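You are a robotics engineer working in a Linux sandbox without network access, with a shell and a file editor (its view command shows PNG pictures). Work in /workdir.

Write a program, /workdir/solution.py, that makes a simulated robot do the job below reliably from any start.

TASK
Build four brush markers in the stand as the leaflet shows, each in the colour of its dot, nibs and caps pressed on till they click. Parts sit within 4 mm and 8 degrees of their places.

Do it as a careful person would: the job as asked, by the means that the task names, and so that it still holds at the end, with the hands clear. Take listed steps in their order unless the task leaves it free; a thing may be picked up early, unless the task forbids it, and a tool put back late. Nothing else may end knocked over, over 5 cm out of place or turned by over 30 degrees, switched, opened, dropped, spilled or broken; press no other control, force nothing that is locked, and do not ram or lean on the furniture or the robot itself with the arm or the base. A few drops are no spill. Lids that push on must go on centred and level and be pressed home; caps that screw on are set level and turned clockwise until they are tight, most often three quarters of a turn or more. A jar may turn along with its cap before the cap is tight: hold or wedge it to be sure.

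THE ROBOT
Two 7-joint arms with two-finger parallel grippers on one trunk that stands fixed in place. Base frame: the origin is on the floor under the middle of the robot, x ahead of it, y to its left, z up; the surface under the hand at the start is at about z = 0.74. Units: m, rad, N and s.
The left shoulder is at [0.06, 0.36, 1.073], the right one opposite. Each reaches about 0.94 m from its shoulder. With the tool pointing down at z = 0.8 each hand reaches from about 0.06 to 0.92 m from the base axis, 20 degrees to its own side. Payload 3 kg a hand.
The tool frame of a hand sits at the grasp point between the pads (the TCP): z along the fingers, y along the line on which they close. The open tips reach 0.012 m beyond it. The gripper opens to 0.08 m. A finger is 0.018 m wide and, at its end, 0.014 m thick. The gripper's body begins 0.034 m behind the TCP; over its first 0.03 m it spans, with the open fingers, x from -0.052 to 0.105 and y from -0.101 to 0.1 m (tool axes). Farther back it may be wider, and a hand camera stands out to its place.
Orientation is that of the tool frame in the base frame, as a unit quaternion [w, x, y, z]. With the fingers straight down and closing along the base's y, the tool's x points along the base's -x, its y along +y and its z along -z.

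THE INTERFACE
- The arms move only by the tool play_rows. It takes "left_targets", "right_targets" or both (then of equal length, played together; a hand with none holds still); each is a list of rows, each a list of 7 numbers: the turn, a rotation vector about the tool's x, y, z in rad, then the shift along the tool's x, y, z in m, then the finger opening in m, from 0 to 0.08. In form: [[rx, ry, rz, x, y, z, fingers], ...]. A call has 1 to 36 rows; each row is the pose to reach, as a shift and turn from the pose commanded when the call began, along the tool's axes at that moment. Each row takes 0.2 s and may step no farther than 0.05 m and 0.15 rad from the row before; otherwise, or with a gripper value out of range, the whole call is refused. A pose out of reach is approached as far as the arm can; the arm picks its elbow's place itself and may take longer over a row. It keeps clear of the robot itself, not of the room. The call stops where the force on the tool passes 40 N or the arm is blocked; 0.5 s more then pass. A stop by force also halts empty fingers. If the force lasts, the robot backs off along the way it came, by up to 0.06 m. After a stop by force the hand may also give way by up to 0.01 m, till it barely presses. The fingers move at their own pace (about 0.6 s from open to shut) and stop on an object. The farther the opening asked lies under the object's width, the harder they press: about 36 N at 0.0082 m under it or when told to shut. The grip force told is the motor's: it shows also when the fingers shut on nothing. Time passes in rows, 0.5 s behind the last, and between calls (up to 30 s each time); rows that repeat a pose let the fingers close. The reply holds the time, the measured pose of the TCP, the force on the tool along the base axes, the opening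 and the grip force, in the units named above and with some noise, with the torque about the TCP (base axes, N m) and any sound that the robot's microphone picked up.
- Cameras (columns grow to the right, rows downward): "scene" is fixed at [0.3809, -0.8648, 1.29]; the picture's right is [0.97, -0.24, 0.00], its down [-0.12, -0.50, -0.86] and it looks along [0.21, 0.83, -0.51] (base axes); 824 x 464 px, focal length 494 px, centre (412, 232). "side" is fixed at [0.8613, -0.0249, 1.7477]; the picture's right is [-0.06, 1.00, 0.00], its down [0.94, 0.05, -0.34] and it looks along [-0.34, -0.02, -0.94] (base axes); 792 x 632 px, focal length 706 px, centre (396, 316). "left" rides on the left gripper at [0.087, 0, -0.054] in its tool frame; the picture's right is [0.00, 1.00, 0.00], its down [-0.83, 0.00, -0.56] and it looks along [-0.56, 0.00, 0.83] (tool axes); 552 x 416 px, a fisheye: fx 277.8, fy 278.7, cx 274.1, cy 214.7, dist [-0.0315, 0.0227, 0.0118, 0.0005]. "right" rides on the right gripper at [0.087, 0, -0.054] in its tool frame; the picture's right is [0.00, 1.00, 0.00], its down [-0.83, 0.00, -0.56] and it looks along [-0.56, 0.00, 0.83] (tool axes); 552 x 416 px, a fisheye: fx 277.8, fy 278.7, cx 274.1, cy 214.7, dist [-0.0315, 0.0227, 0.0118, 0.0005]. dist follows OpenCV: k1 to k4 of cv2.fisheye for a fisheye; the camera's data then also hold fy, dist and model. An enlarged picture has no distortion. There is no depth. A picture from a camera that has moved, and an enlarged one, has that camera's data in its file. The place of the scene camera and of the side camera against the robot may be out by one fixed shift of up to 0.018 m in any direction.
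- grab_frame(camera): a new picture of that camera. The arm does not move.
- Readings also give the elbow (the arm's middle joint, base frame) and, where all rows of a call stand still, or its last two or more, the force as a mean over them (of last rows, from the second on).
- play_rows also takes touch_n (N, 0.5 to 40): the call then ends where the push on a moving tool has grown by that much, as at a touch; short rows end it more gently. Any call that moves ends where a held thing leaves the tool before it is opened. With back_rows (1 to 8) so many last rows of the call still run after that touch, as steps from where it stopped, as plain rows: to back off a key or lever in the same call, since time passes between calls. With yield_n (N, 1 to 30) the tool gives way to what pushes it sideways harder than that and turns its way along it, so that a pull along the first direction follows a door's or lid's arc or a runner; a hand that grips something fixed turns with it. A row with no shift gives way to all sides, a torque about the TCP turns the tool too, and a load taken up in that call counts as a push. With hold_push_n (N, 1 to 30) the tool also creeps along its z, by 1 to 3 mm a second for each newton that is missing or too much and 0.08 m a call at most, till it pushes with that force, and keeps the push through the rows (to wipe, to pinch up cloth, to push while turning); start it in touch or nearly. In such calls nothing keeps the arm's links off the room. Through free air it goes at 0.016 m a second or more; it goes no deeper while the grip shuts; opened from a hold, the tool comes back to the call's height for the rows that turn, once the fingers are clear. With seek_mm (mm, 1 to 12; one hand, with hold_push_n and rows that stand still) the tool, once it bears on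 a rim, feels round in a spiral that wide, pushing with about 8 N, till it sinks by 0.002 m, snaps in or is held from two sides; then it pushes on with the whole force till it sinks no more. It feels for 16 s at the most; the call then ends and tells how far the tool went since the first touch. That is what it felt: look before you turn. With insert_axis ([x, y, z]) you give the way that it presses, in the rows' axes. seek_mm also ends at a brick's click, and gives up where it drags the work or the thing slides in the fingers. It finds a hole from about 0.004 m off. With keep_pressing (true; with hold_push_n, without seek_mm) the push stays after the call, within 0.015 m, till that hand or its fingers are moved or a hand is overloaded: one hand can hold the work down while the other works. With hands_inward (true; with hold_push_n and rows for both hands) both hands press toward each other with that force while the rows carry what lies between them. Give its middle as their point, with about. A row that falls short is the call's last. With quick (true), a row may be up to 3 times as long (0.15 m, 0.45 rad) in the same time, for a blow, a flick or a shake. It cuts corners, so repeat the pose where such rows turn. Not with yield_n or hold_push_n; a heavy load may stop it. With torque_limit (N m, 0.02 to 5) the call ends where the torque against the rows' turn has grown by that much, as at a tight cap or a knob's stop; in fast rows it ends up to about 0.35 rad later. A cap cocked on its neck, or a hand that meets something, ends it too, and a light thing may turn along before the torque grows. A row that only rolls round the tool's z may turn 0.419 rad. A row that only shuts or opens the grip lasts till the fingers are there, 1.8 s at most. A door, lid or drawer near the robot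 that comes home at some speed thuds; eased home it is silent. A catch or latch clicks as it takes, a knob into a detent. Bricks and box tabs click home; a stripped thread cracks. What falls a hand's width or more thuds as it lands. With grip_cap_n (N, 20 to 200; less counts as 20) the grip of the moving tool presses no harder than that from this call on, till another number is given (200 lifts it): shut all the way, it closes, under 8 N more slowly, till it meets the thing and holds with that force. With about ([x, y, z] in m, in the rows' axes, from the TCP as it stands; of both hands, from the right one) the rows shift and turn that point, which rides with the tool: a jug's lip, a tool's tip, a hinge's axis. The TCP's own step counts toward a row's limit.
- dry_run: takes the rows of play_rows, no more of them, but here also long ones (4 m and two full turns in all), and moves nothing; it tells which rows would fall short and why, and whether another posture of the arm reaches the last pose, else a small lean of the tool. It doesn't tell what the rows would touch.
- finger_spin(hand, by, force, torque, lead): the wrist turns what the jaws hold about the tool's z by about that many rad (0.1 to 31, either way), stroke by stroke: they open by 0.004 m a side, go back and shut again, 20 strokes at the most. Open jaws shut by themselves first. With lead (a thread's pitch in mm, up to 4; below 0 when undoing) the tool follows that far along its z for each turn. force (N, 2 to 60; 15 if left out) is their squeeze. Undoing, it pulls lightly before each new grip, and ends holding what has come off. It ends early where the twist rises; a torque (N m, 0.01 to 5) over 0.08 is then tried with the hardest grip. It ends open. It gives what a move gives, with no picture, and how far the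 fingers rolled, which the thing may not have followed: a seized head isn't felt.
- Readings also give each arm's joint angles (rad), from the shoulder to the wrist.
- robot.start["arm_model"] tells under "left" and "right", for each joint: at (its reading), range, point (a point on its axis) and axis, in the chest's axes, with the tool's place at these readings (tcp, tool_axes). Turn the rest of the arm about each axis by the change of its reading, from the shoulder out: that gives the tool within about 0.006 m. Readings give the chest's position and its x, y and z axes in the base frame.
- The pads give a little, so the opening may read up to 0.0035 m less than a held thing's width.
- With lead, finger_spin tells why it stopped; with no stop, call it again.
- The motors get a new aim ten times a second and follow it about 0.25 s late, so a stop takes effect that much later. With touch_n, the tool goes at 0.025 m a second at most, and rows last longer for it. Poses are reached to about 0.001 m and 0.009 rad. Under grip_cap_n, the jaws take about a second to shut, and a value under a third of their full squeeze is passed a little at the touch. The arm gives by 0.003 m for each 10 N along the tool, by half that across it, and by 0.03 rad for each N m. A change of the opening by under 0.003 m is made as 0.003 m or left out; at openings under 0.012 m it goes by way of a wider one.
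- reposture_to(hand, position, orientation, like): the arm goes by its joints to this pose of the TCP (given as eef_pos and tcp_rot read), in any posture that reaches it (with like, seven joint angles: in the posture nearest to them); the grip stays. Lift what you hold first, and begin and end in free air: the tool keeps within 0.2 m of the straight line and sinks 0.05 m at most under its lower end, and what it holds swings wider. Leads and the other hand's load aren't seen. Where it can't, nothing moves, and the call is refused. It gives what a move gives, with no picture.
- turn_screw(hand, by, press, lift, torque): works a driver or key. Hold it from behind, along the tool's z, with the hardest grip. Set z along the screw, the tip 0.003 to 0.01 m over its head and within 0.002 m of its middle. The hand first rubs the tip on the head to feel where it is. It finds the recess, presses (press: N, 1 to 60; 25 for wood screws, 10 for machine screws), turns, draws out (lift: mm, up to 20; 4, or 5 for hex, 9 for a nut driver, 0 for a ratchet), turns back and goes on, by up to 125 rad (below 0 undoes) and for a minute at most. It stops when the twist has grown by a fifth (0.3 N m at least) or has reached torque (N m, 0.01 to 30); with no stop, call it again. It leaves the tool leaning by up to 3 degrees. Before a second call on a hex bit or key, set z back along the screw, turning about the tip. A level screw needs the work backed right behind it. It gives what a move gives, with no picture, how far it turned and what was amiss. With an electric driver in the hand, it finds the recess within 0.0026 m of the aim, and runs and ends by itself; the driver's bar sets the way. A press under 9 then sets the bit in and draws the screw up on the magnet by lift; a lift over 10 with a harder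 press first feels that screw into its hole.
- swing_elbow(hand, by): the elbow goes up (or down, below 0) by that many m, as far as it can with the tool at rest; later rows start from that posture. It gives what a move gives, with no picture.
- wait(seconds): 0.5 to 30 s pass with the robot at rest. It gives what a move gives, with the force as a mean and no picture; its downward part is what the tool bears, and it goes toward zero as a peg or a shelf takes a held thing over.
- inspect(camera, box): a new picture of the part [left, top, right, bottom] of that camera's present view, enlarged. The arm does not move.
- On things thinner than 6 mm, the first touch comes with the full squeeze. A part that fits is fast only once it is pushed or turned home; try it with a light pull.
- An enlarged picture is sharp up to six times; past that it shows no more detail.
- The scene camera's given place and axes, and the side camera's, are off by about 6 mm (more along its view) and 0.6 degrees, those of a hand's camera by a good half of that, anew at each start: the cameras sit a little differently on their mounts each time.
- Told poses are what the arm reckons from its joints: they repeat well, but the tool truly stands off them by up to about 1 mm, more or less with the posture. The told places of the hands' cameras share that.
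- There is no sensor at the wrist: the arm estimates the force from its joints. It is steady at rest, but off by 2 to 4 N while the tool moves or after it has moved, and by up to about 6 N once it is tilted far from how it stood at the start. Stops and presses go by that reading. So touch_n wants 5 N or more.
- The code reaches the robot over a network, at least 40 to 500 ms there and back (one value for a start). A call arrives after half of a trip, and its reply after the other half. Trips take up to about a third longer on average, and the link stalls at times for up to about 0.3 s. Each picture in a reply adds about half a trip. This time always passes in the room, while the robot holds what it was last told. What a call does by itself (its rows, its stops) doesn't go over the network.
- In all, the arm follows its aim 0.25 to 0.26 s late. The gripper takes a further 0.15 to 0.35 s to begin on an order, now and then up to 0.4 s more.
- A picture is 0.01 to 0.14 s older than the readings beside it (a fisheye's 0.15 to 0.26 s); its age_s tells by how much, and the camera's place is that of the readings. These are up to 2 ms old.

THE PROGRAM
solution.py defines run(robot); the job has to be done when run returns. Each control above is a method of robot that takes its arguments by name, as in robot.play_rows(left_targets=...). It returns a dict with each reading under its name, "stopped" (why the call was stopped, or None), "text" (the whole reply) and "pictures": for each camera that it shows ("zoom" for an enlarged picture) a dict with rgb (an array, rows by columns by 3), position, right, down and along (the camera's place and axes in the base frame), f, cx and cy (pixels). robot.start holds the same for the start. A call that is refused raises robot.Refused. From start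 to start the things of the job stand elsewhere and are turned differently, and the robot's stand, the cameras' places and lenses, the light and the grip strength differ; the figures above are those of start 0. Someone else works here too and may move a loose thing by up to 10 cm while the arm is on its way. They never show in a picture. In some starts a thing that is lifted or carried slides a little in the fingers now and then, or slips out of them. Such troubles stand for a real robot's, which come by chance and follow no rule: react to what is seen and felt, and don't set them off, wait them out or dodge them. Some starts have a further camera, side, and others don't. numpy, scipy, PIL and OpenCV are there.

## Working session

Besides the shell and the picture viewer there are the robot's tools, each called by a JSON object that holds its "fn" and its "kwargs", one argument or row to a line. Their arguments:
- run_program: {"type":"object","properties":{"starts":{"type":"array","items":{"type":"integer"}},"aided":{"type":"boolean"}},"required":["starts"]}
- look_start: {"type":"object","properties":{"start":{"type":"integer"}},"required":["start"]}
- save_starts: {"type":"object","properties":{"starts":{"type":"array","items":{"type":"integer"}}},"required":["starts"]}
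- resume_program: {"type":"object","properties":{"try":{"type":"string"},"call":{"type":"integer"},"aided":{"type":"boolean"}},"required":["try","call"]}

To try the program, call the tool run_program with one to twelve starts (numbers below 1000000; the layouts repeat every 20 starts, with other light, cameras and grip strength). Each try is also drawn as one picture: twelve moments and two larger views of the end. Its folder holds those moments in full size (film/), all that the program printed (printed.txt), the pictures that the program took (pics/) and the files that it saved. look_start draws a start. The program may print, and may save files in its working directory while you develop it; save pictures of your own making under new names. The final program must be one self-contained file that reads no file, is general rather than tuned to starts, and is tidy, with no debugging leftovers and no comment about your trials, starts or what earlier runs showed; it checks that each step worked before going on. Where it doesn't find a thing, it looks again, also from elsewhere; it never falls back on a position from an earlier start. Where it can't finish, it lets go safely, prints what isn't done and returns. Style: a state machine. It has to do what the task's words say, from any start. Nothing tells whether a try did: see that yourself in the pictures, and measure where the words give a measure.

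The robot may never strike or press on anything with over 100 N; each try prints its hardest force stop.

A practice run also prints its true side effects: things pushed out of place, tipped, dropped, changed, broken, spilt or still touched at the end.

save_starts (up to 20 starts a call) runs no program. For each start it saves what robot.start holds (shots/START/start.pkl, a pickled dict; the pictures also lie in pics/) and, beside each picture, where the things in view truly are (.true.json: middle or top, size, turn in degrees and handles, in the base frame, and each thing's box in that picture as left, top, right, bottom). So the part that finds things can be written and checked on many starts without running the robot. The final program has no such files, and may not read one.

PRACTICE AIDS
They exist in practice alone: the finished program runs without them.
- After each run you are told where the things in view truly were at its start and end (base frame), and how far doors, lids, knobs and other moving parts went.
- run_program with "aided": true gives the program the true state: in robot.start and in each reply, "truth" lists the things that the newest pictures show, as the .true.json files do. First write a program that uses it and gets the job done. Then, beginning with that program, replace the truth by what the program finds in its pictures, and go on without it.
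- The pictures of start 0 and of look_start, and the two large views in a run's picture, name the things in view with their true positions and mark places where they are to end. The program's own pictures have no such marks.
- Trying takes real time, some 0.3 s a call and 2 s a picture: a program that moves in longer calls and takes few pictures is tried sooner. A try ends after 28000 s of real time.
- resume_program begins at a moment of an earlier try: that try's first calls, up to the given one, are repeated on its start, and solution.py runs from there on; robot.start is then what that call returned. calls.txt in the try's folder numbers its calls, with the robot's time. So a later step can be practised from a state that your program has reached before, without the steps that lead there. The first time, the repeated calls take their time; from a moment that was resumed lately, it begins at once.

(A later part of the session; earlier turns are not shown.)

```bash
cd /workdir && cat src/30_vision.py
```

```text
# ------------------------------------------------------------------ vision

SURE = 0.6      # how well a contour has to be met for a thing to count as found
LIKELY = 0.45   # the same for a thing that is just where it is expected
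PATCH_HEIGHT = 9 * MM
COMPASS = [direction(azimuth) for azimuth in range(0, 360, 10)]


def camera_frame(picture):
    axes = np.stack([picture[name] for name in ("right", "down", "along")], 1)
    return Frame(picture["position"], Rotation.from_matrix(axes).as_matrix())


def sample(image, pixels):
    pixels = np.clip(np.atleast_2d(pixels), -9999, 9999).astype(np.float32)
    if pixels.ndim == 2:
        return sample(image, pixels[None])[0]
    return cv2.remap(image, pixels, None, cv2.INTER_LINEAR)


def hues(shades):
    return cv2.cvtColor(np.float32(shades).reshape(1, -1, 3), cv2.COLOR_RGB2HSV)[0, :, 0]


class View:
    """A picture without distortion, with the camera's place and what blocks its sight."""

    def __init__(self, picture, correction=Frame()):
        self.rgb = picture["rgb"].astype(np.float32)
        self.told = camera_frame(picture)
        self.camera = self.told * correction
        self.f = picture["f"]
        self.centre = np.array([picture["cx"], picture["cy"]]) - 0.5
        self.size = np.array(self.rgb.shape[1::-1])
        self.tool = None
        self.blinds = []
        self.likenesses = {}

    @cached_property
    def smooth(self):
        return cv2.GaussianBlur(self.rgb, (0, 0), 0.8)

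    @cached_property
    def hsv(self):
        """Hue, saturation and value; the saturation of nearly black pixels is played down."""
        return cv2.split(cv2.cvtColor(self.smooth + 4, cv2.COLOR_RGB2HSV))

    def likeness(self, colour):
        """For each pixel, from 0 to 1, how much it looks like a part of this colour."""
        if colour not in self.likenesses:
            hue, stray, least, fall, _ = COLOURS[colour]
            off = (self.hsv[0] - hue + 180) % 360 - 180
            self.likenesses[colour] = (ramp(abs(off), stray + 5, stray - 5)
                                       * ramp(self.hsv[1] + fall * off, least - 0.12, least + 0.06))
        return self.likenesses[colour]

    def project(self, points, camera=None):
        local = (camera or self.camera).local(points)
        return self.centre + self.f * local[..., :2] / np.maximum(local[..., 2:], 1e-3)

    def scale(self, point):
        """Pixels to the metre at that point."""
        return self.f / max(self.camera.local(point)[2], 0.02)

    def shows(self, points, solids=(), border=3):
        pixels = self.project(points)
        seen = ((pixels > border) & (pixels < self.size - 1 - border)).all(-1)
        for solid in [*self.blinds, *solids]:
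            seen[seen] = ~solid.hides(self.camera.p, points[seen])
        return seen

    def normals(self, points, tangents, outward=None):
        pixels = self.project(points)
        normals = unit(self.project(points + 1e-4 * tangents) - pixels)[:, ::-1] * [1, -1]
        if outward is not None:
            normals *= np.sign(((self.project(points + 1e-4 * outward) - pixels)
                                * normals).sum(1, keepdims=True))
        return pixels, normals

    def edges(self, pixels, normals, reach, fitness=lambda spots: 1):
        """The best edge within reach along each normal, and whether there is one."""
        count = int(2 * reach) + 3
        offsets = np.arange(-count, count + 1) / 2
        lines = pixels[:, None] + normals[:, None] * offsets[:, None]
        shades = sample(self.smooth, lines)
        slope = norm(shades[:, 4:] - shades[:, :-4])
        offsets = offsets[2:-2]
        merit = slope / (slope + 15) * (1 - 0.3 * (offsets / reach) ** 2) * fitness(lines[:, 2:-2])
        peak = (slope[:, 1:-1] >= slope[:, :-2]) & (slope[:, 1:-1] >= slope[:, 2:])
        merit = merit[:, 1:-1] * peak
        rows, best = np.arange(len(pixels)), merit.argmax(1)
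        before, at, after = (slope[rows, best + k] for k in range(3))
        shift = np.clip((before - after) / np.minimum(before - 2 * at + after, -1e-6), -1, 1) / 4
        found = (merit[rows, best] > 0.13) & (at > 5)
        return pixels + normals * (offsets[best + 1] + shift)[:, None], found

    def plan(self, image, frame, xs, ys):
        """The image as seen on the x-y plane of a frame: rows along x, columns along y."""
        return sample(image, self.project(frame(grid(xs, ys)[:, :, 0])))


def fill_hull(image, pixels, value):
    corners = np.clip(pixels, -9999, 9999).reshape(-1, 2).round().astype(np.int32)
    cv2.fillConvexPoly(image, cv2.convexHull(corners), value)


def correlate(image, pattern):
    return cv2.matchTemplate(image, pattern, cv2.TM_CCORR)


def match_on_plane(view, image, plane, spans, pattern, pitch, yaws):
    """Where a pattern fits best on a level plane: (correlation, frame at its middle)."""
    xs, ys = (np.arange(-span, span, pitch) for span in spans)
    middle = (np.array(pattern.shape) - 1) / 2 * pitch
    mean = np.full(pattern.shape, 1 / pattern.size, np.float32)
    pattern = (pattern - pattern.mean()) / pattern.std() * mean
    best = (-1, plane)
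    for yaw in yaws:
        frame = plane * Frame(R=turn(Z, yaw))
        plan = view.plan(image, frame, xs, ys)
        variance = correlate(plan ** 2, mean) - correlate(plan, mean) ** 2
        fit = correlate(plan, pattern) / np.sqrt(variance + 0.003)
        row, column = np.unravel_index(fit.argmax(), fit.shape)
        if fit[row, column] > best[0]:
            best = (fit[row, column], frame * Frame([*middle + [xs[row], ys[column]], 0]))
    return best


def spot_stand(view, plane, spans, yaws):
    """A first guess at the stand, a pale block with four dark holes: (correlation, frame)."""
    pitch = 3 * MM
    points = grid(np.arange(-18, 19), np.arange(-46, 47)) * pitch
    pattern = Box(Frame(), *STAND).distance(points[:, :, 0]) <= 0
    for centres, radius in ((HOLES, HOLE_RADIUS), (TOP_DOTS, DOT_RADIUS)):
        pattern &= norm(points - centres).min(-1) > radius
    pattern = cv2.GaussianBlur(pattern.astype(np.float32), (0, 0), 1)
    paleness = view.smooth.min(2) / 255
    for blind in view.blinds:
        if isinstance(blind, Body):
            fill_hull(paleness, view.project(blind.surface()), float(np.quantile(paleness, 0.75)))
    return match_on_plane(view, paleness, plane, spans, pattern, pitch, yaws)


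def spot_leaflet(view, stand):
    """The leaflet's lower edge, where white paper meets the wood: (correlation, frame)."""
    pitch = 3 * MM
    x, y, _ = np.moveaxis(grid(np.arange(-7, 8), np.arange(-82, 83))[:, :, 0] * pitch, -1, 0)
    pattern = ((x > 0) & (abs(y) < LEAFLET_WIDTH * MM / 2)).astype(np.float32)
    paleness = view.smooth.min(2) / (view.smooth.max(2) + 10)
    return match_on_plane(view, paleness, stand * Frame([0.26, 0, TABLE_TOP]), (0.13, 0.45),
                          pattern, pitch, range(-25, 26))


def read_dots(views, stands):
    """The colours of the dots, hole by hole."""
    shades = np.mean([sample(view.smooth, view.project(stand(TOP_DOTS)))
                      for view, stand in zip(views, stands)], 0)
    return max(permutations(COLOURS), key=lambda order: sum(
        np.cos(np.radians(hue - COLOURS[colour].hue)) for hue, colour in zip(hues(shades), order)))


def stand_lines(eye):
    """The stand's sharp lines that face the eye, in its frame: points and tangents."""
    circles = [(TOP_DOTS, DOT_RADIUS, Z), (HOLES, HOLE_RADIUS, Z), (FRONT_DOTS, DOT_RADIUS, -X)]
    pieces = [(centre + radius * spokes(normal, 24), np.cross(normal, spokes(normal, 24)))
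              for centres, radius, normal in circles
              for centre in centres if unit(eye - centre) @ normal > 0.3]
    xs, ys, _ = np.array(STAND) * MM
    for x in xs:
        pieces.append(np.broadcast_arrays(x * X + np.outer(steps(*ys * 0.9, 8 * MM), Y), Y))
    for y in ys:
        pieces.append(np.broadcast_arrays(y * Y + np.outer(steps(*xs * 0.6, 4 * MM), X), X))
    return [np.vstack(column) for column in zip(*pieces)]


def solve(misses, doubts, v, outlier, noise):
    """A Gauss-Newton step on robustly weighted misses and plainly weighted doubts."""
    def both(v):
        return np.r_[misses(v) / noise, doubts(v)]

    value = both(v)
    slopes = np.stack([(both(v + 1e-6 * e) - value) / 1e-6 for e in np.eye(len(v))], 1)
    count = len(value) - len(doubts(v))
    change = np.zeros(len(v))
    weights = np.ones(len(value))
    for _ in range(8):
        weights[:count] = 1 / (1 + ((value + slopes @ change)[:count] * noise / outlier) ** 2)
        change = -np.linalg.solve(slopes.T * weights @ slopes, slopes.T * weights @ value)
    return v + change


def match_stand(view, stand, slack, solids=()):
    """Finds edges near the stand's lines.

    Gives their misses (m) as a function of stand and camera, and how many were looked for.
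    """
    points, tangents = stand_lines(stand.local(view.camera.p))
    seen = view.shows(stand(points), solids)
    pixels, normals = view.normals(stand(points), tangents @ stand.R.T)
    scale = view.scale(stand.p)
    edges, found = view.edges(pixels, normals, max(slack * scale, 1.5))

    def misses(stand, camera=None):
        offsets = view.project(stand(points), camera) - edges
        return (offsets * normals).sum(1)[seen & found] / scale

    return misses, seen.sum()


def fit_stand(view, guess, solids=()):
    """The stand near a guess as this view shows it, and the share of its lines that was met."""
    def stand(v):
        return guess * Frame.from_vector(np.r_[v[:3], 0, 0, v[3]])

    v = np.zeros(4)
    for slack in np.array([4, 4, 3, 2, 1.5, 1]) * MM:
        misses, count = match_stand(view, stand(v), slack, solids)
        v = solve(lambda v: misses(stand(v)), lambda v: v / 0.05, v, slack / 3, MM)
    return stand(v), (abs(misses(stand(v))) < 0.7 * MM).sum() / max(count, 80)


def calibrate(views, stands, felt=None):
    """The true stand and camera mount, from one camera's views and the stand as each shows it.

    Where the height of the stand's top has been felt, it is kept to that.
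    """
    matches = [match_stand(view, stand, MM)[0] for view, stand in zip(views, stands)]

    def unpack(v):
        return stands[0] * Frame.from_vector(np.r_[v[:3], 0, 0, v[3]]), Frame.from_vector(v[4:])

    def misses(v):
        stand, mount = unpack(v)
        return np.concatenate([match(stand, view.told * mount)
                               for view, match in zip(views, matches)])

    def doubts(v):
        off = stands[0].p[2] + v[2] - felt if felt else 0
        return np.r_[v[:4] / 0.1, v[4:] / 0.005, off / (0.02 * MM)]

    v = np.zeros(10)
    for outlier in np.array([20, 5, 1, 0.5]) * MM:
        v = solve(misses, doubts, v, outlier, MM)
    return unpack(v)


def spot_bodies(view, likeness, plane, shapes):
    """For each patch of colour on a level plane, the bodies that cover it best."""
    pitch, half = 1.5 * MM, 34
    xs, ys = np.arange(-0.28, 0.34, pitch), np.arange(-0.66, 0.46, pitch)
    plan = cv2.morphologyEx(np.uint8(view.plan(likeness, plane, xs, ys) > 0.45), cv2.MORPH_CLOSE,
                            cv2.getStructuringElement(cv2.MORPH_ELLIPSE, (11, 11)))
    count, labels, stats, centres = cv2.connectedComponentsWithStats(plan)
    areas = stats[:, cv2.CC_STAT_AREA] * (pitch / MM) ** 2
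    eye = plane.local(view.camera.p)

    def cover(patch, body):
        rays = body.rings(body.shape.stations).reshape(-1, 3) - eye
        shadow = eye - rays * eye[2] / np.minimum(rays[:, 2:], -0.01) - body.middle
        pattern = np.zeros((2 * half + 1,) * 2, np.float32)
        fill_hull(pattern, shadow[:, 1::-1] / pitch + half, 1)
        _, score, _, (column, row) = cv2.minMaxLoc(correlate(patch, pattern))
        return score, body.shifted(np.array([row - half, column - half, 0]) * pitch).moved(plane)

    def standing(label, shape):
        """The shape upright, with its top where the patch is farthest from the eye."""
        rays = np.argwhere(labels == label) * pitch + [xs[0], ys[0]] - eye[:2]
        ray = np.r_[rays[norm(rays).argmax()], -eye[2]]
        rim = eye + ray * (1 - (shape.length - PATCH_HEIGHT) / eye[2])
        top = rim - shape.radii[-1] * square_to(Z, ray)
        return Body(shape, top - shape.length * Z, Z).moved(plane)

    for label in sorted(range(1, count), key=lambda label: -areas[label]):
        if not 250 < areas[label] < 7000:
            continue
        spot = np.r_[[xs[0], ys[0]] + centres[label, ::-1] * pitch, 0]
        patch = cv2.getRectSubPix(np.float32(labels == label), (4 * half + 1,) * 2,
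                                  tuple(centres[label]))
        patch = cv2.GaussianBlur(patch, (0, 0), 1) - 0.3
        guesses = []
        for shape in shapes:
            lying = [cover(patch, Body.around(shape, spot, axis)) for axis in COMPASS]
            best = np.argmax([score for score, _ in lying])
            middle = spot + Z * (shape.length / 2 - PATCH_HEIGHT)
            guesses += [lying[best], lying[best - len(COMPASS) // 2]]
            guesses += [cover(patch, Body.around(shape, middle, axis)) for axis in (Z, -Z)]
        least = 0.75 * max(score for score, _ in guesses)
        yield ([body for score, body in guesses if score > least]
               + [standing(label, shape) for shape in (BARREL, CARTRIDGE) if shape in shapes])


def near(guess, reach, angle):
    """Doubts that keep a body near a guess."""
    return lambda body: np.r_[(body.middle - guess.middle) / reach,
                              (body.axis - guess.axis) / angle]


def band_missing(view, cap, colour, solids):
    """From 0 to 1, how plainly the band that marks a cap's open end isn't white in the view."""
    toward = square_to(cap.axis, view.camera.p - cap.foot)
    arc = CAP.radius * np.array([turn(cap.axis, angle) @ toward for angle in range(-50, 51, 10)])
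    band, beside = cap.at(3 * MM) + arc, cap.at(8 * MM) + arc
    seen = view.shows(band, solids) & view.shows(beside, solids)
    white = sample(view.smooth, view.project(band)).min(1) + 1
    paint = sample(view.smooth, view.project(beside)).max(1) + 1
    misses = abs(np.log(paint / white / COLOURS[colour].brightness))[seen]
    return ramp(np.median(misses), 0.2, 0.55) if seen.any() else 0


def fit_body(view, body, colour, solids, pallor=0.0, doubts=None):
    """Fits a body's contour to a view. Gives how well it was met, from 0 to 1, and the body.

    Its flanks may mirror something white, and so seem to lie farther in by about the pallor.
    """
    doubts = doubts or (near(body, 3 * MM, 0.03) if body.upright else near(body, 7 * MM, 0.15))
    sight = np.linspace(body.middle, view.camera.p, 20)
    solids = [solid for solid in solids if solid.distance(sight).min() < 0.05]
    touching = [solid for solid in solids
                if isinstance(solid, Body) and solid.distance(body.surface()).min() < 8 * MM]

    def varied(v):
        return Body.around(body.shape, body.middle + v[:3], body.axis + v[3:5] @ sideways)

    def colour_ends(spots):
        def like(offset, image=view.likeness(colour)):
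            return sample(image, spots + offset * normals[:, None])

        inside = np.max([like(-1.5), like(-3), 0.7 * like(-max(5, 1.8 * MM / pixel))], 0)
        as_bright = ramp(like(3, view.hsv[2]) / (like(-3, view.hsv[2]) + 1), 0.3, 0.6)
        return np.maximum(np.maximum(inside, glare) - 0.85 * like(3) * as_bright, 0)

    def misses(v):
        new = varied(v)
        inset = v[5] * pallor * outward * (abs(outward @ body.axis) < 0.5)[:, None]
        moved = body.motion_to(new)(points - inset)
        return ((view.project(moved) - edges) * normals).sum(1)[seen & found] * pixel

    for slack in np.array([4, 4, 3, 2, 1.5, 1, 0.6, 0.6, 0.6, 0.6]) * MM:
        pixel, sideways = 1 / view.scale(body.middle), across(body.axis)
        finest = max(3 * pixel, 1.5 * MM)
        points, tangents, outward, glare = body.contour(view.camera.p, finest, touching)
        seen = view.shows(points, solids)
        if not seen.any():
            return 0, body
        pixels, normals = view.normals(points, tangents, outward)
        edges, found = view.edges(pixels, normals, max(slack / pixel, 1.5), colour_ends)
        v = solve(misses, lambda v: np.r_[doubts(varied(v)), v[5]], np.zeros(6),
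                  max(slack / 4, pixel / 2), max(slack, 2.5 * pixel))
        met = 1 / (1 + (misses(v) / (0.3 * MM + 0.6 * pixel)) ** 2)
        body = varied(v)
        if (seen & found).sum() < 0.3 * seen.sum():
            break
    support = met.sum() / max(seen.sum(), 0.3 * len(seen))
    if body.shape is CAP:
        support *= 1 - 0.3 * band_missing(view, body, colour, solids)
    return support, body


def unrest(body, solids):
    """From 0 to 1, how plainly a body can't lie so: sunk into something, or tipped with no prop."""
    if body.upright:
        return 0
    shape = body.shape
    halves = [body.rings(steps(*span, 3 * MM)).reshape(-1, 3)
              for span in ((0, shape.balance), (shape.balance, shape.length))]
    gaps = [min(solid.distance(half).min() for solid in solids) for half in halves]
    tipped = abs(body.axis[2]) > 0.1
    return max(ramp(-min(gaps), 3 * MM, 10 * MM), tipped * ramp(np.ptp(gaps), MM, 6 * MM))


def best_fit(view, guesses, colour, solids):
    """The best fit from these guesses. A body looks much alike tipped toward the eye and away."""
    def add(guesses):
        for support, body in [fit_body(view, guess, colour, solids) for guess in guesses]:
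            fits.append((support - 0.12 * unrest(body, solids), body))
        fits.sort(key=lambda fit: 0.04 * abs(fit[1].axis[2]) * (not fit[1].upright) - fit[0])

    fits = []
    add(guesses)
    if fits and fits[0][0] > 0.3 and not fits[0][1].upright:
        add(body.turned(unit(np.cross(body.axis, view.camera.p - body.middle)), angle)
            for _, body in fits[:2] for angle in (30, -30))
        body = fits[0][1]
        add([body.flipped(), *(body.shifted(shift * MM * body.axis) for shift in either_way(3))])
    return fits[0] if fits else (0, None)


def has_hue(view, body, colour, solids):
    """Judges a body's hue where it is best lit: its shaded sides take on that of the table."""
    stations = steps(MM, body.shape.length - MM, MM)
    points = body.at(stations[body.shape.radius_at(stations) > 3 * MM])
    shades = sample(view.smooth, view.project(points))
    weights = np.ptp(shades, axis=1) ** 4 * view.shows(points, solids) + 1
    hue, paint = hues(np.average(shades, 0, weights))[0], COLOURS[colour]
    return abs((hue - paint.hue + 180) % 360 - 180) < paint.stray


def coloured(view, likeness, body):
    """The share of a body's picture that has the colour."""
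    return sample(likeness, view.project(body.surface())).mean()
```

```bash
cd /workdir && cat src/70_machine.py
```

```text
# -------------------------------------------------------- the state machine

PATIENCE = 10                   # setbacks with one part before it is left
DELAYS = 4                      # how often it is come back to
PALLOR = 0.4 * MM               # how much of a held part's flanks may mirror the fingers
NUDGES = np.array([0 * X, -X, Y, -Y, X]) * 1.2 * MM

# Sights of the workplace: the middle in the stand's frame, distance, radius and slant.
Sight = namedtuple("Sight", "middle distance radius slant")
SURVEY = [Sight((0.05, 0.273, 0.01), 0.22, 0.13, 58)] + [
    Sight((x, y, BOARD_TOP), 0.32, 0.17, 5)
    for y, xs in ((0.28, (-0.12, 0.1)), (0.04, (0.1, -0.13)),
                  (-0.2, (-0.13, 0.1)), (-0.43, (0.1, -0.13)))
    for x in xs]


class Builder:
    """Each state does one step, checks it, and returns the state that comes next."""

    def __init__(self, robot):
        self.link = Link(robot)
        self.arms = [Arm(self.link, name) for name in ("right", "left")]
        self.arm = None             # the arm at work; the other one is parked
        self.scene = Scene()
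        self.jobs = []              # the parts that are still to be mounted, in their order
        self.held = None            # the part in the fingers, in the tool's frame
        self.move = None            # the move that has been planned for it
        self.drop = 0.0             # how high over its seat that move lets it go
        self.last_seen = None
        self.clicked = False
        self.troubles = Counter()
        self.complaints = []

    def run(self):
        state = self.find_stand
        while state:
            try:
                state = state()
            except (Setback, ArithmeticError, LookupError, ValueError, cv2.error) as setback:
                state = self.recover(setback)

    @property
    def part(self):
        return self.jobs[0]

    @property
    def early(self):
        """Whether the part is only to be put aside for now, because its turn comes later."""
        return self.part in self.jobs[1:]

    @property
    def setbacks(self):
        return self.troubles["setback", self.part, self.early]

    # Moving and looking

    def arms_for(self, point):
        return sorted(self.arms,
                      key=lambda arm: norm(point - arm.shoulder) - 0.1 * (arm is self.arm))

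    def park(self, arm):
        outward = np.sign(arm.shoulder[1])
        pose = Frame(arm.shoulder + [0.27, 0.2 * outward, 0.04], hand_axes(20 * outward, 0))
        if norm(arm.pose.p - pose.p) > 0.01:
            arm.travel(pose, arm.posture(pose, []), self.scene.solids())

    def use(self, arm):
        self.park(self.arms[arm is self.arms[0]])
        if arm.datum.any() and self.arm.datum.any():
            self.scene.stand = self.scene.stand.shifted(arm.datum - self.arm.datum)
        self.arm = arm

    def go_over(self, move, rise):
        self.arm.travel(move.pose.shifted(rise * Z), move.posture, self.scene.solids(), self.held)

    def look(self, arms, point, distance, radius, slant, swing=0, subject=None):
        """A picture of a point from about that slant and swing, with the subject in plain view."""
        solids = self.scene.solids()
        slants = sorted(range(5, 66, 10), key=lambda other: abs(other - slant))
        for arm, yaw, slant in product(arms, swing + np.array(either_way(35, 70)), slants):
            yaw = yaw + 0.5 * arm.bearing(point)
            eye = point - distance * direction(yaw, slant - 90)
            R = hand_axes(yaw, 0.8 * slant - 18)
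            pose = Frame(eye - R @ arm.mount.p, R)
            if subject and not self.scene.in_the_open(subject, eye):
                continue
            posture = arm.posture(pose, solids)
            if posture is not None and arm.is_clear(pose, WIDE_OPEN, solids, 0.015):
                self.use(arm)
                arm.travel(pose, posture, solids, self.held)
                return arm.photograph(point, radius)
        return None

    def view_sight(self, sight, slant=0, swing=0):
        point = self.scene.stand(sight.middle)
        view = self.look(self.arms_for(point), point, sight.distance, sight.radius,
                         sight.slant + slant, swing)
        return self.scene.update(view) if view else {}

    def view_stand(self, arm, distance, slant, swing):
        """A view of the stand with the stand as it shows there, or None."""
        scene = self.scene
        view = self.look([arm], scene.stand.p, distance, 0.64 * distance, slant, swing)
        if not view:
            return None
        if self.held:
            view.blinds.append(self.held.moved(view.tool))
        _, spotted = spot_stand(view, scene.stand, (0.17, 0.25), either_way(*range(3, 19, 3)))
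        for guess in (spotted, scene.stand):
            motion = guess * scene.stand.inverse()
            markers = [scene.seat(part).moved(motion) for part in scene.mounted]
            stand, support = fit_stand(view, guess, markers)
            if support > SURE:
                return view, stand
        return None

    def feel_stand(self):
        """The height of the stand's top, felt lightly with the fingertips, or None."""
        arm, stand, solids = self.arm, self.scene.stand, self.scene.solids()
        pose = stand * Frame(FINGERTIP * Z, hand_axes(0, 0))
        arm.set_fingers(0)
        arm.travel(pose.shifted(HOVER * Z), arm.posture(pose, solids, HOVER), solids)
        self.sink(pose.shifted(7 * MM * Z))
        touched = any(arm.glide(pose.shifted(-depth * MM * Z), pace=MM / 4, touch_n=TOUCH)
                      for depth in (-2, 4, 9))
        height = arm.pose.p[2] - FINGERTIP
        arm.move(pose.shifted(HOVER * Z))
        arm.set_fingers(WIDE_OPEN)
        return height if touched and abs(height - stand.p[2]) < 6 * MM else None

    def measure_held(self, view):
        """The held part as the view shows it, whether or not it has slid in the fingers."""
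        def fit(guess, reach=7 * MM, angle=0.15):
            doubts = near(guess, reach, angle)
            return fit_body(view, guess, self.part.colour, solids, PALLOR, doubts)

        solids, expected = self.scene.solids(), self.held.moved(view.tool)
        support, body = fit(expected, 3 * MM, 0.03)
        if support < 0.78 or fit(expected)[1].apart(expected) > 2.5 * MM:
            slid = [self.held.shifted(slide * MM * self.held.axis).moved(Frame(R=turn(Y, tip)))
                    for slide in either_way(5, 10, 15, 20) for tip in either_way(7, 15, 28)]
            fits = [fit(guess.moved(view.tool)) for guess in [*slid, self.held.flipped()]]
            other = fit(max(fits, key=lambda fit: fit[0])[1])
            if other[0] > support + (0.04 if other[1].axis @ body.axis > 0 else 0.1):
                support, body = other
        if support < SURE:
            return None
        body = body.facing(expected.axis)
        self.held = body.moved(view.tool.inverse())
        return body

    def measure_seat(self, view, solids):
        """The part's seat as the view shows the hole or the barrel under it, or None."""
        scene, part = self.scene, self.part
        if part.shape is BARREL:
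            stand, support = fit_stand(view, scene.stand, [*scene.bodies().values(), *solids])
            seat = scene.seat(part).moved(stand * scene.stand.inverse())
        else:
            base = Part(BARREL, part.colour)
            support, barrel = fit_body(view, scene.seat(base), part.colour,
                                       scene.solids(base) + solids)
            shift = barrel.at(BARREL.length) - scene.seat(base).at(BARREL.length)
            seat = scene.seat(part).shifted(shift)
        return seat if support > LIKELY else None

    def sink(self, pose):
        """Lowers the hand gently to a pose. Gives how far over it something was touched."""
        arm = self.arm
        if not arm.glide(pose, pace=3 * MM, touch_n=TOUCH):
            return 0.0
        if self.held and arm.is_empty():
            raise Setback("it slipped out of the fingers")
        arm.move(arm.pose.shifted(MM * Z))
        return arm.pose.p[2] - pose.p[2]

    def let_go(self, opening):
        self.last_seen = self.held.moved(self.arm.pose).middle
        self.held = None
        self.arm.set_fingers(opening)
        self.arm.move(self.arm.pose.shifted((HOVER + 5 * MM) * Z), pace=0.012)

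    # Getting ready

    def find_stand(self):
        for arm, x, z in product(self.arms, (0.6, 0.45, 0.75), (0.796, 0.766, 0.826)):
            plane = Frame([x, 0.15 * arm.shoulder[1], z])
            if view := self.look([arm], plane.p, 0.45, 0.33, 5):
                _, guess = spot_stand(view, plane, (0.33, 0.4), range(-45, 46, 3))
                stand, support = fit_stand(view, guess)
                if support > SURE:
                    self.scene.stand = stand
                    return self.calibrate
        raise Setback("the stand wasn't found")

    def calibrate(self):
        for arm in self.arms:
            sightings = [self.view_stand(arm, 0.22, slant, swing)
                         for slant, swing in ((45, 0), (20, -60), (5, 0), (20, 60))]
            sightings = [sighting for sighting in sightings if sighting]
            if len(sightings) < 3:
                raise Setback(f"the {arm.name} camera doesn't show the stand well")
            views, stands = zip(*sightings)
            self.scene.stand, _ = calibrate(views, stands)
            self.scene.stand, arm.correction = calibrate(views, stands, self.feel_stand())
            self.scene.dots, arm.datum = read_dots(views, stands), self.scene.stand.p
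        return self.survey

    def survey(self):
        scene = self.scene
        point = scene.stand([0.22, 0, TABLE_TOP])
        for slant in (25, 45):
            view = not scene.leaflet and self.look(self.arms_for(point), point, 0.45, 0.4, slant)
            if view:
                correlation, edge = spot_leaflet(view, scene.stand)
                scene.leaflet = edge if correlation > 0.5 else None
        for sight in SURVEY:
            self.view_sight(sight)
        return self.list_jobs

    def list_jobs(self):
        """The leaflet's order, after putting aside what standing markers would shut in."""
        scene = self.scene
        parts = [Part(shape, colour) for shape in SHAPES for colour in scene.dots]
        solids = [*scene.fixtures(), Box(scene.stand, *MARKERS)]
        self.jobs = [part for part in parts if part.shape.clicks and part in scene.loose
                     and not has_room(self.arms, scene.loose[part], solids)] + parts
        return self.next_part

    # Fetching a part

    def next_part(self):
        self.last_seen, self.clicked = None, False
        self.forget_mishaps()
        return self.locate if self.jobs else self.finish

    def locate(self):
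        scene, part = self.scene, self.part
        if part not in scene.loose:
            return self.search
        body = scene.loose[part]
        self.last_seen = body.middle
        view = self.look(self.arms_for(body.middle), body.middle, 0.22, 0.085,
                         55 if body.upright else 15, either_way(35)[self.setbacks % 3], part)
        if not view or not (part in scene.update(view) or scene.confirm(view, part)):
            scene.loose.pop(part, None)
            raise Setback("it wasn't where it had been seen")
        return self.choose

    def search(self):
        sights = SURVEY
        if self.last_seen is not None:
            spot = self.scene.stand.local(self.last_seen) * [1, 1, 0] + BOARD_TOP * Z
            sights = [Sight(spot, 0.3, 0.16, 5), Sight(spot + 0.04 * Z, 0.26, 0.13, 50),
                      *sorted(SURVEY, key=lambda sight: norm(sight.middle - spot))]
        for (slant, swing), sight in product(((0, 0), (30, 45), (30, -45)), sights):
            if self.part in self.view_sight(sight, slant, swing):
                return self.locate
        return self.give_up("it wasn't found")

    def choose(self):
        """Picks the plainest way to get at the part."""
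        scene, part = self.scene, self.part
        if scene.on_seat(part) and (self.clicked or not part.shape.clicks):
            return self.tick_off
        arms = self.arms_for(scene.loose[part].middle)
        if plan := plan_grasp(arms, scene, part):
            return partial(self.approach, *plan)
        self.count_detour()
        if other := hindrance(arms, scene, part, self.jobs[1:]):
            self.jobs.insert(0, other)
            return self.next_part
        if plan := plan_squaring(arms, scene, part):
            return partial(self.approach, *plan)
        if plan := plan_shove(arms, scene, part):
            return partial(self.shove, *plan)
        self.forget_mishaps()
        if plan := plan_grasp(arms, scene, part, least_bite=0):
            return partial(self.approach, *plan)
        if self.count("block") % 3:
            raise Setback("no hand can get at it")
        return self.give_up("no hand can get at it")

    def approach(self, arm, held, move):
        scene, part = self.scene, self.part
        planned = held.moved(move.pose)
        if self.setbacks > 1:
            arm.shunned.append(move.pose)       # should this fail too, another way is tried next
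        self.use(arm)
        arm.set_fingers(move.opening)
        self.go_over(move, HOVER)
        arm.move(arm.pose)
        view = arm.photograph(planned.middle, 0.06)
        if not scene.confirm(view, part) and part not in scene.update(view):
            raise Setback("it was gone when the hand got there")
        body = scene.loose[part].facing(planned.axis)
        self.move = move._replace(pose=planned.motion_to(body) * move.pose)
        if (body.apart(planned) > 6 * MM
                or not arm.is_clear(self.move.pose, move.opening, scene.solids(), -1.5 * MM)):
            self.count_detour()
            return self.choose
        return partial(self.reach_down, held)

    def reach_down(self, held):
        arm = self.arm
        if self.sink(self.move.pose) > 3.5 * MM:
            self.scene.bumps += [Box(arm.pose.shifted(-0.019 * Z), *block)
                                 for block in finger_blocks(arm.opening)[:2]]
            arm.move(self.move.pose.shifted(HOVER * Z))
            raise Setback("the fingers met something on the way down")
        return self.square if 10 < skew_of(held) < 80 else partial(self.grasp, held)

    def square(self):
        """Turns the part on the spot, by closing the fingers loosely on it."""
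        arm = self.arm
        for opening in steps(arm.opening, 2 * self.part.shape.radius + 2 * MM, 5 * MM):
            arm.set_fingers(opening)
            if arm.read("opening") > opening + 1.5 * MM:
                break
        arm.set_fingers(self.move.opening)
        arm.move(arm.pose.shifted(HOVER * Z), pace=0.012)
        return self.locate

    def shove(self, arm, move, way):
        self.use(arm)
        arm.set_fingers(0)
        self.go_over(move, HOVER)
        if self.sink(move.pose) < 4 * MM:
            arm.glide(arm.pose.shifted(way), pace=2 * MM, touch_n=TOUCH)
            self.scene.loose[self.part] = self.scene.loose[self.part].shifted(way)
        arm.move(arm.pose.shifted(HOVER * Z - 2 * MM * unit(way)), pace=0.012)
        return self.locate

    def grasp(self, held):
        arm, scene, part = self.arm, self.scene, self.part
        seated = scene.on_seat(part)
        arm.set_fingers(0)
        self.held = held
        if abs(arm.read("opening") + MM - width_of(held)) > 2.5 * MM:
            self.let_go(self.move.opening)
            raise Setback("the fingers didn't close on it")
        del scene.loose[part]
        if seated:
            return self.press
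        arm.move(arm.pose.shifted(HOVER * Z), pace=0.008)
        return self.carry

    def lay_down(self):
        arm = self.arm
        plan = laying(arm, self.arms_for(arm.pose.p), self.scene, self.part, self.held)
        if not plan:
            raise Setback("there is no place to lay it down")
        body, move = plan
        self.go_over(move, HOVER)
        self.sink(move.pose)
        self.scene.loose[self.part] = body
        self.let_go(move.opening)
        if self.early:
            return self.put_off
        self.count_detour()
        return self.locate

    # Mounting it

    def carry(self):
        shape = self.part.shape
        self.move = mounting(self.arm, self.scene, self.part, self.held)
        if self.early or not self.move:
            return self.lay_down
        self.drop = self.held.moved(self.move.pose).foot[2] - self.scene.seat(self.part).foot[2]
        self.go_over(self.move, shape.stroke + HOVER - self.drop)
        return self.align

    def align(self):
        arm, shape = self.arm, self.part.shape
        arm.move(arm.pose)
        for _ in range(4):
            top, bottom = self.held.moved(arm.pose).at(shape.length), self.scene.hole(self.part)
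            radius = norm(top - bottom) / 2 + (0.03 if shape is BARREL else 0.004)
            view = arm.photograph((top + bottom) / 2, radius)
            before = self.held
            body = self.measure_held(view)
            if not body:
                return self.lay_down
            if self.held.apart(before) > 3 * MM:
                self.count_detour()
                return self.carry
            seat = self.measure_seat(view, [body])
            if not seat:
                return self.refind_stand
            ready = seat.shifted((shape.stroke + 4 * MM) * Z)
            arm.move(body.motion_to(ready) * arm.pose, pace=0.008, rest=2)
            if shape is BARREL or body.apart(ready) < 2 * MM:
                return self.insert
        raise Setback("it couldn't be lined up")

    def refind_stand(self):
        for slant, swing in ((5, 0), (25, 40), (25, -40)):
            if sighting := self.view_stand(self.arm, 0.34, slant, swing):
                self.scene.stand = sighting[1]
                break
        raise Setback("its seat wasn't where it had been seen")

    def insert(self):
        """Lowers the part to its seat. Where it lands on a rim, it is tried again close by."""
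        arm, shape = self.arm, self.part.shape
        ready, clicks = arm.pose, self.link.clicks
        past_rims = (8 if shape is CAP else 5) * MM
        for nudge in NUDGES * (1 + self.setbacks % 2):
            if nudge.any():
                arm.move(ready.shifted(nudge), pace=0.008)
            short = self.sink(arm.pose.shifted((self.drop - shape.stroke - 4 * MM) * Z))
            self.clicked = self.link.clicks > clicks
            if self.clicked or short < past_rims:
                return self.press if shape.clicks and not self.clicked else self.release
        arm.move(ready.shifted(HOVER / 2 * Z), pace=0.008)
        raise Setback("it didn't go in")

    def press(self):
        arm = self.arm
        resting, clicks = arm.pose, self.link.clicks
        for depth in steps(3 * MM, 18 * MM, 1.5 * MM):
            stopped = arm.glide(resting.shifted(-depth * Z), pace=MM)
            self.clicked = self.link.clicks > clicks
            if self.clicked or stopped:
                break
        arm.glide(resting.shifted(-MM * Z), pace=4 * MM)
        return self.release

    def release(self):
        self.scene.loose[self.part] = self.scene.seat(self.part)
        self.let_go(self.move.opening)
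        return self.check

    def check(self):
        scene, part = self.scene, self.part
        view = self.arm.photograph(scene.hole(part) + 0.045 * Z, 0.055)
        support, body = fit_body(view, scene.seat(part), part.colour, scene.solids(part))
        if support > SURE:
            scene.loose[part] = body
        if support < SURE or not scene.on_seat(part):
            raise Setback("it doesn't sit in its place")
        if part.shape.clicks and not self.clicked:
            if self.count("silence") < 3:
                raise Setback("it didn't click")
            self.complaints.append(f"the {part.colour} {part.shape.name}: no click was heard")
        return self.tick_off

    def tick_off(self):
        del self.scene.loose[self.part]
        self.scene.mounted.add(self.jobs.pop(0))
        return self.next_part

    # Trouble, and the end

    def count(self, trouble):
        key = (trouble, self.part, self.early) if self.jobs else trouble
        self.troubles[key] += 1
        return self.troubles[key]

    def forget_mishaps(self):
        self.scene.bumps = []
        for arm in self.arms:
            arm.shunned = []

    def count_detour(self):
        if self.count("detour") > PATIENCE:
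            raise Setback("it couldn't be got into a good grip")

    def recover(self, setback):
        count = self.count("setback")
        if not self.jobs:
            self.complaints = [str(setback)] * (count > 2)
            return self.finish if self.complaints else self.find_stand
        if self.held and self.arm.is_empty():
            self.scene.loose[self.part] = self.scene.fallen(self.held.moved(self.arm.pose))
            self.held = None
        if count > PATIENCE + 2 * bool(self.held):
            return partial(self.give_up, setback)
        if self.held:
            return self.carry if count % 3 and count < PATIENCE else self.lay_down
        return self.locate

    def put_off(self):
        """Leaves the part till its turn."""
        part = self.part
        while self.jobs.count(part) > 1:
            self.jobs.remove(part)
        return self.next_part

    def give_up(self, reason):
        """Lets other markers go ahead, which may clear the way; else leaves this one out."""
        if self.held:
            self.set_down()
        if self.early:
            return self.put_off
        part = self.part
        ahead = [other for other in self.jobs if other.colour != part.colour][:3]
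        if ahead and self.count("delay") <= DELAYS:
            self.jobs = ahead + [other for other in self.jobs if other not in ahead]
            del self.troubles["setback", part, False], self.troubles["detour", part, False]
        else:
            self.complaints.append(f"the {part.colour} {part.shape.name}: {reason}")
            self.jobs = [other for other in self.jobs if other.colour != part.colour]
        return self.next_part

    def set_down(self):
        """Lowers the held part on the spot till it touches, and lets it go."""
        with suppress(Setback):
            self.sink(self.arm.pose.shifted(-0.3 * Z))
        with suppress(Setback):
            self.let_go(width_of(self.held) + GAPS[-1])

    def finish(self):
        for arm in self.arms:
            try:
                self.park(arm)
            except Setback as setback:
                self.complaints.append(str(setback))
        for colour in COLOURS:
            missing = [shape.name for shape in SHAPES
                       if Part(shape, colour) not in self.scene.mounted]
            print(f"Not done: the {colour} marker lacks its {', '.join(missing)}." if missing
                  else f"The {colour} marker is built.")
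        for complaint in self.complaints:
            print(f"Trouble: {complaint}.")


def run(robot):
    Builder(robot).run()
```

```bash
cd /workdir && cat src/40_scene.py && cat dev/lib.py && cat dev/ed.py && cat dev/h1.py
```

```text
# --------------------------------------------------------------- the scene

class Scene:
    """What has been seen of the workplace."""

    def __init__(self):
        self.stand = None
        self.leaflet = None
        self.dots = tuple(COLOURS)
        self.loose = {}
        self.mounted = set()
        self.spare_slots = list(SLOTS)
        self.bumps = []             # where fingers have met something unseen

    def fixtures(self):
        """The blocks to keep off, the leaflet last. What hasn't been seen gets a wide berth."""
        if not self.stand:
            return [Box(Frame(), (250, 2000), (-2000, 2000), (0, 990))]
        edge = self.leaflet or self.stand * Frame([0.14, 0, TABLE_TOP])
        half = LEAFLET_WIDTH / 2 + 3 if self.leaflet else 450
        sheet = Box(edge * Frame(R=turn(Y, LEAFLET_LEAN)), (-4, 120), (-half, half),
                    (0, LEAFLET_HEIGHT))
        return [Box(self.stand, *ranges) for ranges in FIXTURES] + [sheet]

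    def hole(self, part):
        return self.stand(HOLES[self.dots.index(part.colour)])

    def seat(self, part):
        return Body(part.shape, self.hole(part) + part.shape.seat * Z, Z)

    def on_seat(self, part):
        body, seat = self.loose[part], self.seat(part)
        return norm(body.middle - seat.middle) < 4 * MM and degrees_between(body.axis, Z) < 6

    def bodies(self):
        return {**self.loose, **{part: self.seat(part) for part in self.mounted}}

    def solids(self, but=None):
        spares = [Body(CARTRIDGE, self.stand(slot), Z) for slot in self.spare_slots if self.stand]
        others = [body for part, body in self.bodies().items() if part != but]
        return self.fixtures() + spares + others

    def in_the_open(self, part, eye):
        """Whether little hides the part from the eye, leaving aside what it stands in."""
        body, solids = self.loose[part], self.solids(part)
        points = (body.at(steps(0.1, 1, 0.05) * part.shape.length)
                  + 0.9 * part.shape.radius * square_to(body.axis, eye - body.middle))
        hidden = np.any([solid.hides(eye, points) for solid in solids], 0)
        outside = np.all([solid.distance(points) > 0 for solid in solids], 0)
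        return (hidden & outside).sum() <= 0.2 * outside.sum()

    def in_sight(self, view, body, solids):
        """Whether the view shows enough of the body, and enough from the side, to judge it."""
        if abs(unit(body.middle - view.camera.p) @ body.axis) > 0.88:
            return False
        points = body.contour(view.camera.p)[0]
        return view.shows(points).mean() > 0.85 and view.shows(points, solids).mean() > 0.25

    def floors(self, points, rim=0.0):
        """The heights of the blocks' tops at each of the points, NaN where a block isn't."""
        return np.array([np.where((abs(box.frame.local(points)) < box.half + rim)[:, :2].all(1),
                                  box.frame.p[2] + box.half[2], np.nan)
                         for box in self.fixtures()[:-1]])

    def floor(self, point, rim=0.0):
        return np.nanmax(self.floors(point[None], rim), initial=0)

    def fallen(self, body):
        """The body as it would be had it fallen straight down."""
        return body.shifted(min(self.floor(body.middle) - body.surface()[:, 2].min(), 0) * Z)

    def settled(self, part, body, eye):
        """A lying body levelled unless it may be propped up, and moved in depth till it rests."""
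        if abs(body.axis[2]) > 0.6:
            return body
        stations = steps(0, body.shape.length, 2 * MM)
        uneven = np.ptp(np.nanmax(self.floors(body.at(stations), 6 * MM), 0)) > MM
        crowded = any(other.distance(body.surface()).min() < 2 * MM
                      for key, other in self.loose.items() if key != part)
        if abs(body.axis[2]) < 0.06 or not (uneven or crowded):
            body = Body.around(body.shape, body.middle, square_to(Z, body.axis))
        keel = body.at(stations) - np.outer(body.shape.radius_at(stations), square_to(body.axis, Z))
        ray = body.middle - eye
        doubt = 0.018 * abs(ray[2]) + MM
        gaps = keel[:, 2] - self.floors(keel)
        gap = gaps[gaps > -doubt].min(initial=np.inf)
        rests = gap < doubt + 8 * MM * (not crowded)
        return body.shifted(ray * gap / abs(ray[2])) if rests else body

    def confirm(self, view, part):
        """Whether the view shows the part about where it is thought to be, then measured anew."""
        guesses = [self.loose[part]] if part in self.loose else []
        support, body = best_fit(view, guesses, part.colour, self.solids(part))
        if support > SURE:
            self.loose[part] = self.settled(part, body, view.camera.p)
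        return support > SURE

    def update(self, view):
        """Takes in what a view shows of the loose parts. Gives the parts that it showed."""
        seen = {part: self.settled(part, body, view.camera.p)
                for colour in COLOURS for part, body in self.detect(view, colour)}
        self.loose = {part: body for part, body in self.loose.items()
                      if coloured(view, view.likeness(part.colour), body) > 0.2
                      or not self.in_sight(view, body, self.solids(part))}
        for new in seen.values():
            self.loose = {part: body for part, body in self.loose.items()
                          if new.distance(body.middle) > 0}
            self.spare_slots = [slot for slot in self.spare_slots
                                if norm(self.stand(slot) - new.foot) > 12 * MM]
        self.loose.update(seen)
        return seen

    def detect(self, view, colour):
        """The loose parts of a colour that the view shows, each with its body."""
        likeness = view.likeness(colour).copy()
        shapes = [shape for shape in SHAPES if Part(shape, colour) not in self.mounted]
        fixed = self.fixtures() + [self.seat(part) for part in self.mounted]
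        solids = fixed + [body for part, body in self.loose.items() if part.colour != colour]

        def erase(points):
            if view.shows(points).any():
                fill_hull(likeness, view.project(points), 0)

        def levelled(body):
            """A guess made on the board, moved in depth to each top there and tipped over edges."""
            ray = body.middle + abs(body.axis[2]) * body.shape.length / 2 * Z - view.camera.p
            for top in TOPS:
                other = body.shifted(ray * (top - BOARD_TOP) / ray[2])
                low, high = (self.floor(other.middle, rim) for rim in (-0.01, 0.01))
                if low - 5 * MM < self.stand.p[2] + top < high + MM:
                    yield other
            step = self.floor(body.at(body.shape.length)) - self.floor(body.foot)
            if abs(step) > 3 * MM:
                slope = 0.45 * body.shape.length * body.axis + step * Z
                yield Body.around(body.shape, body.middle, slope)

        def candidates():
            places = [self.seat(Part(shapes[0], colour))]
            if CARTRIDGE in shapes:
                places += [Body(CARTRIDGE, slot, Z) for slot in self.stand(SLOTS)]
            yield from ([body] for body in places if coloured(view, likeness, body) > 0.15)
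            plane = self.stand.shifted((BOARD_TOP + PATCH_HEIGHT) * Z)
            for guesses in spot_bodies(view, likeness, plane, shapes):
                yield [body for guess in guesses for body in levelled(guess)]

        def convincing(support, body):
            """A part that has been seen elsewhere needs more support."""
            if support < SURE or not (has_hue(view, body, colour, fixed)
                                      and self.in_sight(view, body, fixed)):
                return False
            known = self.loose.get(Part(body.shape, colour), body)
            return support > 0.76 or norm(known.middle - body.middle) < 0.02

        for dots, normal in ((TOP_DOTS, Z), (FRONT_DOTS, X)):
            dot = dots[self.dots.index(colour)]
            erase(self.stand(dot + 1.25 * DOT_RADIUS * spokes(normal, 12)))
        for shape in set(SHAPES) - set(shapes):
            erase(self.seat(Part(shape, colour)).surface())
        while shapes:
            fits = (best_fit(view, [body for body in guesses if self.in_sight(view, body, fixed)],
                             colour, solids) for guesses in candidates())
            found = next((body for support, body in fits if convincing(support, body)), None)
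            if not found:
                return
            shapes.remove(found.shape)
            erase(found.surface())
            yield Part(found.shape, colour), found


import glob,pickle,time,sys,json,os
for _f in sorted(glob.glob('/workdir/src/*.py')): exec(compile(open(_f).read(),_f,'exec'))
np.set_printoptions(precision=4,suppress=True,linewidth=170)
def L(run,tag): return pickle.load(open(f'{run}/{tag}.pkl','rb'))
def truth(run): return {t['name']:t for t in pickle.load(open(f'{run}/start.pkl','rb'))['truth']}
def true_origin(run): return np.array(truth(run)['yellow ink cartridge']['centre'])-[.7,.281,.8]+[.648,-.08,.796]
def tile(ims,cols,path='out/a.jpg',h=None):
    if h: ims=[cv2.resize(np.clip(i,0,255).astype(np.uint8),(int(i.shape[1]*h/i.shape[0]),h),interpolation=cv2.INTER_AREA) for i in ims]
    rows=[np.hstack(ims[i:i+cols]) for i in range(0,len(ims),cols)]; W=max(r.shape[1] for r in rows)
    cv2.imwrite(path,np.clip(np.vstack([np.pad(r,((0,0),(0,W-r.shape[1]),(0,0))) for r in rows]),0,255).astype(np.uint8)[...,::-1])
def cal(run,h): return [Frame(*f) for f in pickle.load(open('out/cal.pkl','rb'))[run,h]]
def V(run,tag,h=None):
    h=h or ('left' if 'left' in tag or tag in('rack','holder') else 'right')
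    return View(L(run,tag)[0],cal(run,h)[1])

def draw(view,bodies,im=None,solids=(),col=(0,255,0),k=1):
    im=cv2.resize(np.clip(view.rgb,0,255).astype(np.uint8),None,fx=k,fy=k) if im is None else im
    for b in bodies:
        p=b.contour(view.camera.p)[0]; p=p[view.shows(p,[b,*solids])]
        for u in view.project(p): cv2.circle(im,tuple(np.round(((u+.5)*k-.5)*16).astype(int).tolist()),12,col,-1,cv2.LINE_AA,4)
    return im
def drawbox(view,boxes,im=None,k=1,col=(0,255,0)):
    im=cv2.resize(np.clip(view.rgb,0,255).astype(np.uint8),None,fx=k,fy=k,interpolation=cv2.INTER_CUBIC) if im is None else im
    for b in boxes:
        c=b.frame(np.array(list(product((-1,1),repeat=3)))*b.half)
        if view.camera.local(c)[:,2].min()<.01: continue
        u=np.round(((view.project(c)+.5)*k-.5)*16).astype(int)
        for i in range(8):
            for j in (1,2,4):
                if not i&j: cv2.line(im,tuple(u[i].tolist()),tuple(u[i|j].tolist()),col,1,cv2.LINE_AA,4)
    return im
def shot(s): return pickle.load(open(f'shots/{s}/start.pkl','rb'))
def shot_truth(s):
    T={}
    for f in glob.glob(f'shots/{s}/pics/*.true.json')+glob.glob(f'shots/{s+20}/pics/*.true.json')+glob.glob(f'shots/{s+40}/pics/*.true.json'):
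        for t in json.load(open(f))['things']: T[t['name']]=t
    return T
def shot_origin(s): return np.array(shot_truth(s)['yellow ink cartridge']['centre'])-[.7,.281,.8]+[.648,-.08,.796]
@lru_cache(4)
def REC(run): return pickle.load(open(glob.glob(f'/workdir/runs/{run}')[0]+'/rec.pkl','rb'))
SH={s.name:s for s in SHAPES}
def ctx(run,n):
    """n = call number as in log (#n is the picture just taken)"""
    c,a,r=REC(run)[1][n-1]; assert c=='inspect',c
    x=r['ctx']; p=r['pictures']['zoom']; F=lambda f:f and Frame(*f); B=lambda b:b and Body(SH[b[0]],b[1],b[2]); P=lambda p:p and Part(SH[p[0]],p[1])
    v=View({**p,'rgb':cv2.imdecode(p['rgb'],1)},F(x['corr'])); v.tool=v.told*F(x['mount']).inverse(); v.blinds=Arm.blinds(None,v.tool,x['opening'])
    s=Scene(); s.stand=F(x['stand']); s.leaflet=F(x['leaflet']); s.dots=x['dots']; s.loose={P(k):B(b) for k,b in x['loose'].items()}; s.mounted={P(k) for k in x['mounted']}; s.spare_slots=x['spare']
    v.truth={t['name']:t for t in r.get('truth') or []}; v.state=x['state']; v.arm=x['arm']
    return v,s,P(x['part']),B(x['held'])
def photos(run,state=None): return [i+1 for i,(c,a,r) in enumerate(REC(run)[1]) if c=='inspect' and not isinstance(r,str) and (state is None or r['ctx']['state'] in state)]
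def residuals(v,b,colour,solids,size=700,gain=8):
    px=1/v.scale(b.middle); P,T,O,Gl=b.contour(v.camera.p,max(3*px,.0015),[s for s in solids if isinstance(s,Body) and s.distance(b.surface()).min()<.008]); seen=v.shows(P,solids); u,nr=v.normals(P,T,O)
    def ce(sp):
        like=lambda o:sample(v.likeness(colour),sp+o*nr[:,None])
        return np.maximum(np.maximum(np.max([like(-1.5),like(-3),.7*like(-max(5,1.8*MM/px))],0),Gl)-.85*like(3),0)
    e,f=v.edges(u,nr,max(.8e-3/px,1.5),ce)
    c=(u.min(0)+u.max(0))/2; h=(u.max(0)-u.min(0)).max()/2+20; k=size/2/h; M=np.array([[k,0,-k*(c[0]-h)],[0,k,-k*(c[1]-h)]])
    im=cv2.warpAffine((255*(np.clip(v.rgb,0,255)/255)**.7).astype(np.uint8),M,(size,size),flags=cv2.INTER_CUBIC); t=lambda p:tuple(((p*k+M[:,2])*16).round().astype(int).tolist())
    for a,b_,s,ff in zip(u,e,seen,f):
        if s: cv2.circle(im,t(a),24,(0,255,0) if ff else (255,0,255),-1,cv2.LINE_AA,4)
        if s and ff: cv2.line(im,t(a),t(a+gain*(b_-a)),(255,0,0),1,cv2.LINE_AA,4)
    return im
class FR:
    class Refused(Exception): pass
    def __init__(s,st): s.start=st
def state_at(run,n):
    """builder with readings after call n and scene of the last picture"""
    st,rec=REC(run); b=Builder(FR(st)); b.link.readings=[r for c,a,r in rec[:n] if not isinstance(r,str) and 'left_eef_pos' in r][-1]
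    v,b.scene,p,b.held=ctx(run,max(k for k in photos(run) if k<=n)); b.jobs=[p]
    for a in b.arms: a.pose=a.measured_pose(); a.opening=float(a.read('opening'))
    b.arm=b.arms[v.arm=='left']; return b
def nearest(arm,pose,op,solids,k=4):
    return sorted((round(float(s.distance(pose(c)).min())*1e3,1),j,s.shape.name if isinstance(s,Body) else str(i)) for i,s in enumerate(solids) for j,c in enumerate(arm.shell(round(op,3))[0]))[:k]
def track(run,name,a,b):
    return [(i+1,r.get('clock'),t['centre'],t['yaw']) for i,(c,_,r) in enumerate(REC(run)[1]) if a<=i+1<=b and not isinstance(r,str) for t in r.get('truth') or [] if all(w in t['name'] for w in name.split())]
def sub(f,a,b,n=1):
    s=open(f).read(); assert s.count(a)>=1 and (n==0 or s.count(a)==n),(f,a[:60],s.count(a)); open(f,'w').write(s.replace(a,b))
def span(f,a,b,new):
    s=open(f).read(); i=s.index(a); j=s.index(b,i+1) if b else len(s); open(f,'w').write(s[:i]+new+s[j:])
G,K,VI,SC,AR,PL,MA=['/workdir/src/'+n+'.py' for n in '10_geometry 20_kit 30_vision 40_scene 50_arm 60_plan 70_machine'.split()]
exec(open('dev/lib.py').read())
R=[]
for run in sorted(os.path.basename(r) for r in glob.glob('runs/'+sys.argv[1]+'_*')):
    for n in photos(run,['align']):
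        v,s,p,h=ctx(run,n)
        if p.shape is not CAP: continue
        so=s.solids(); fit=lambda g,r=7*MM,a=.15:fit_body(v,g,p.colour,so,PALLOR,near(g,r,a))
        e=h.moved(v.tool); a=fit(e,3*MM,.03); a2=fit(e); f=fit(fit(e.flipped())[1])
        R.append((round(max(a[0],a2[0])-f[0],2),run[:3]+'_'+run[9:],n,p.colour[:2],*np.round([a[0],a2[0],f[0],band_missing(v,a[1],p.colour,so),band_missing(v,f[1],p.colour,so)],2).tolist()))
R.sort(); print(len(R)); [print(*r) for r in R[:10]]; print(np.quantile([r[0] for r in R],[.1,.25,.5,.75]),np.quantile([r[4] for r in R],[0,.02,.1,.25,.5,.75]))
```

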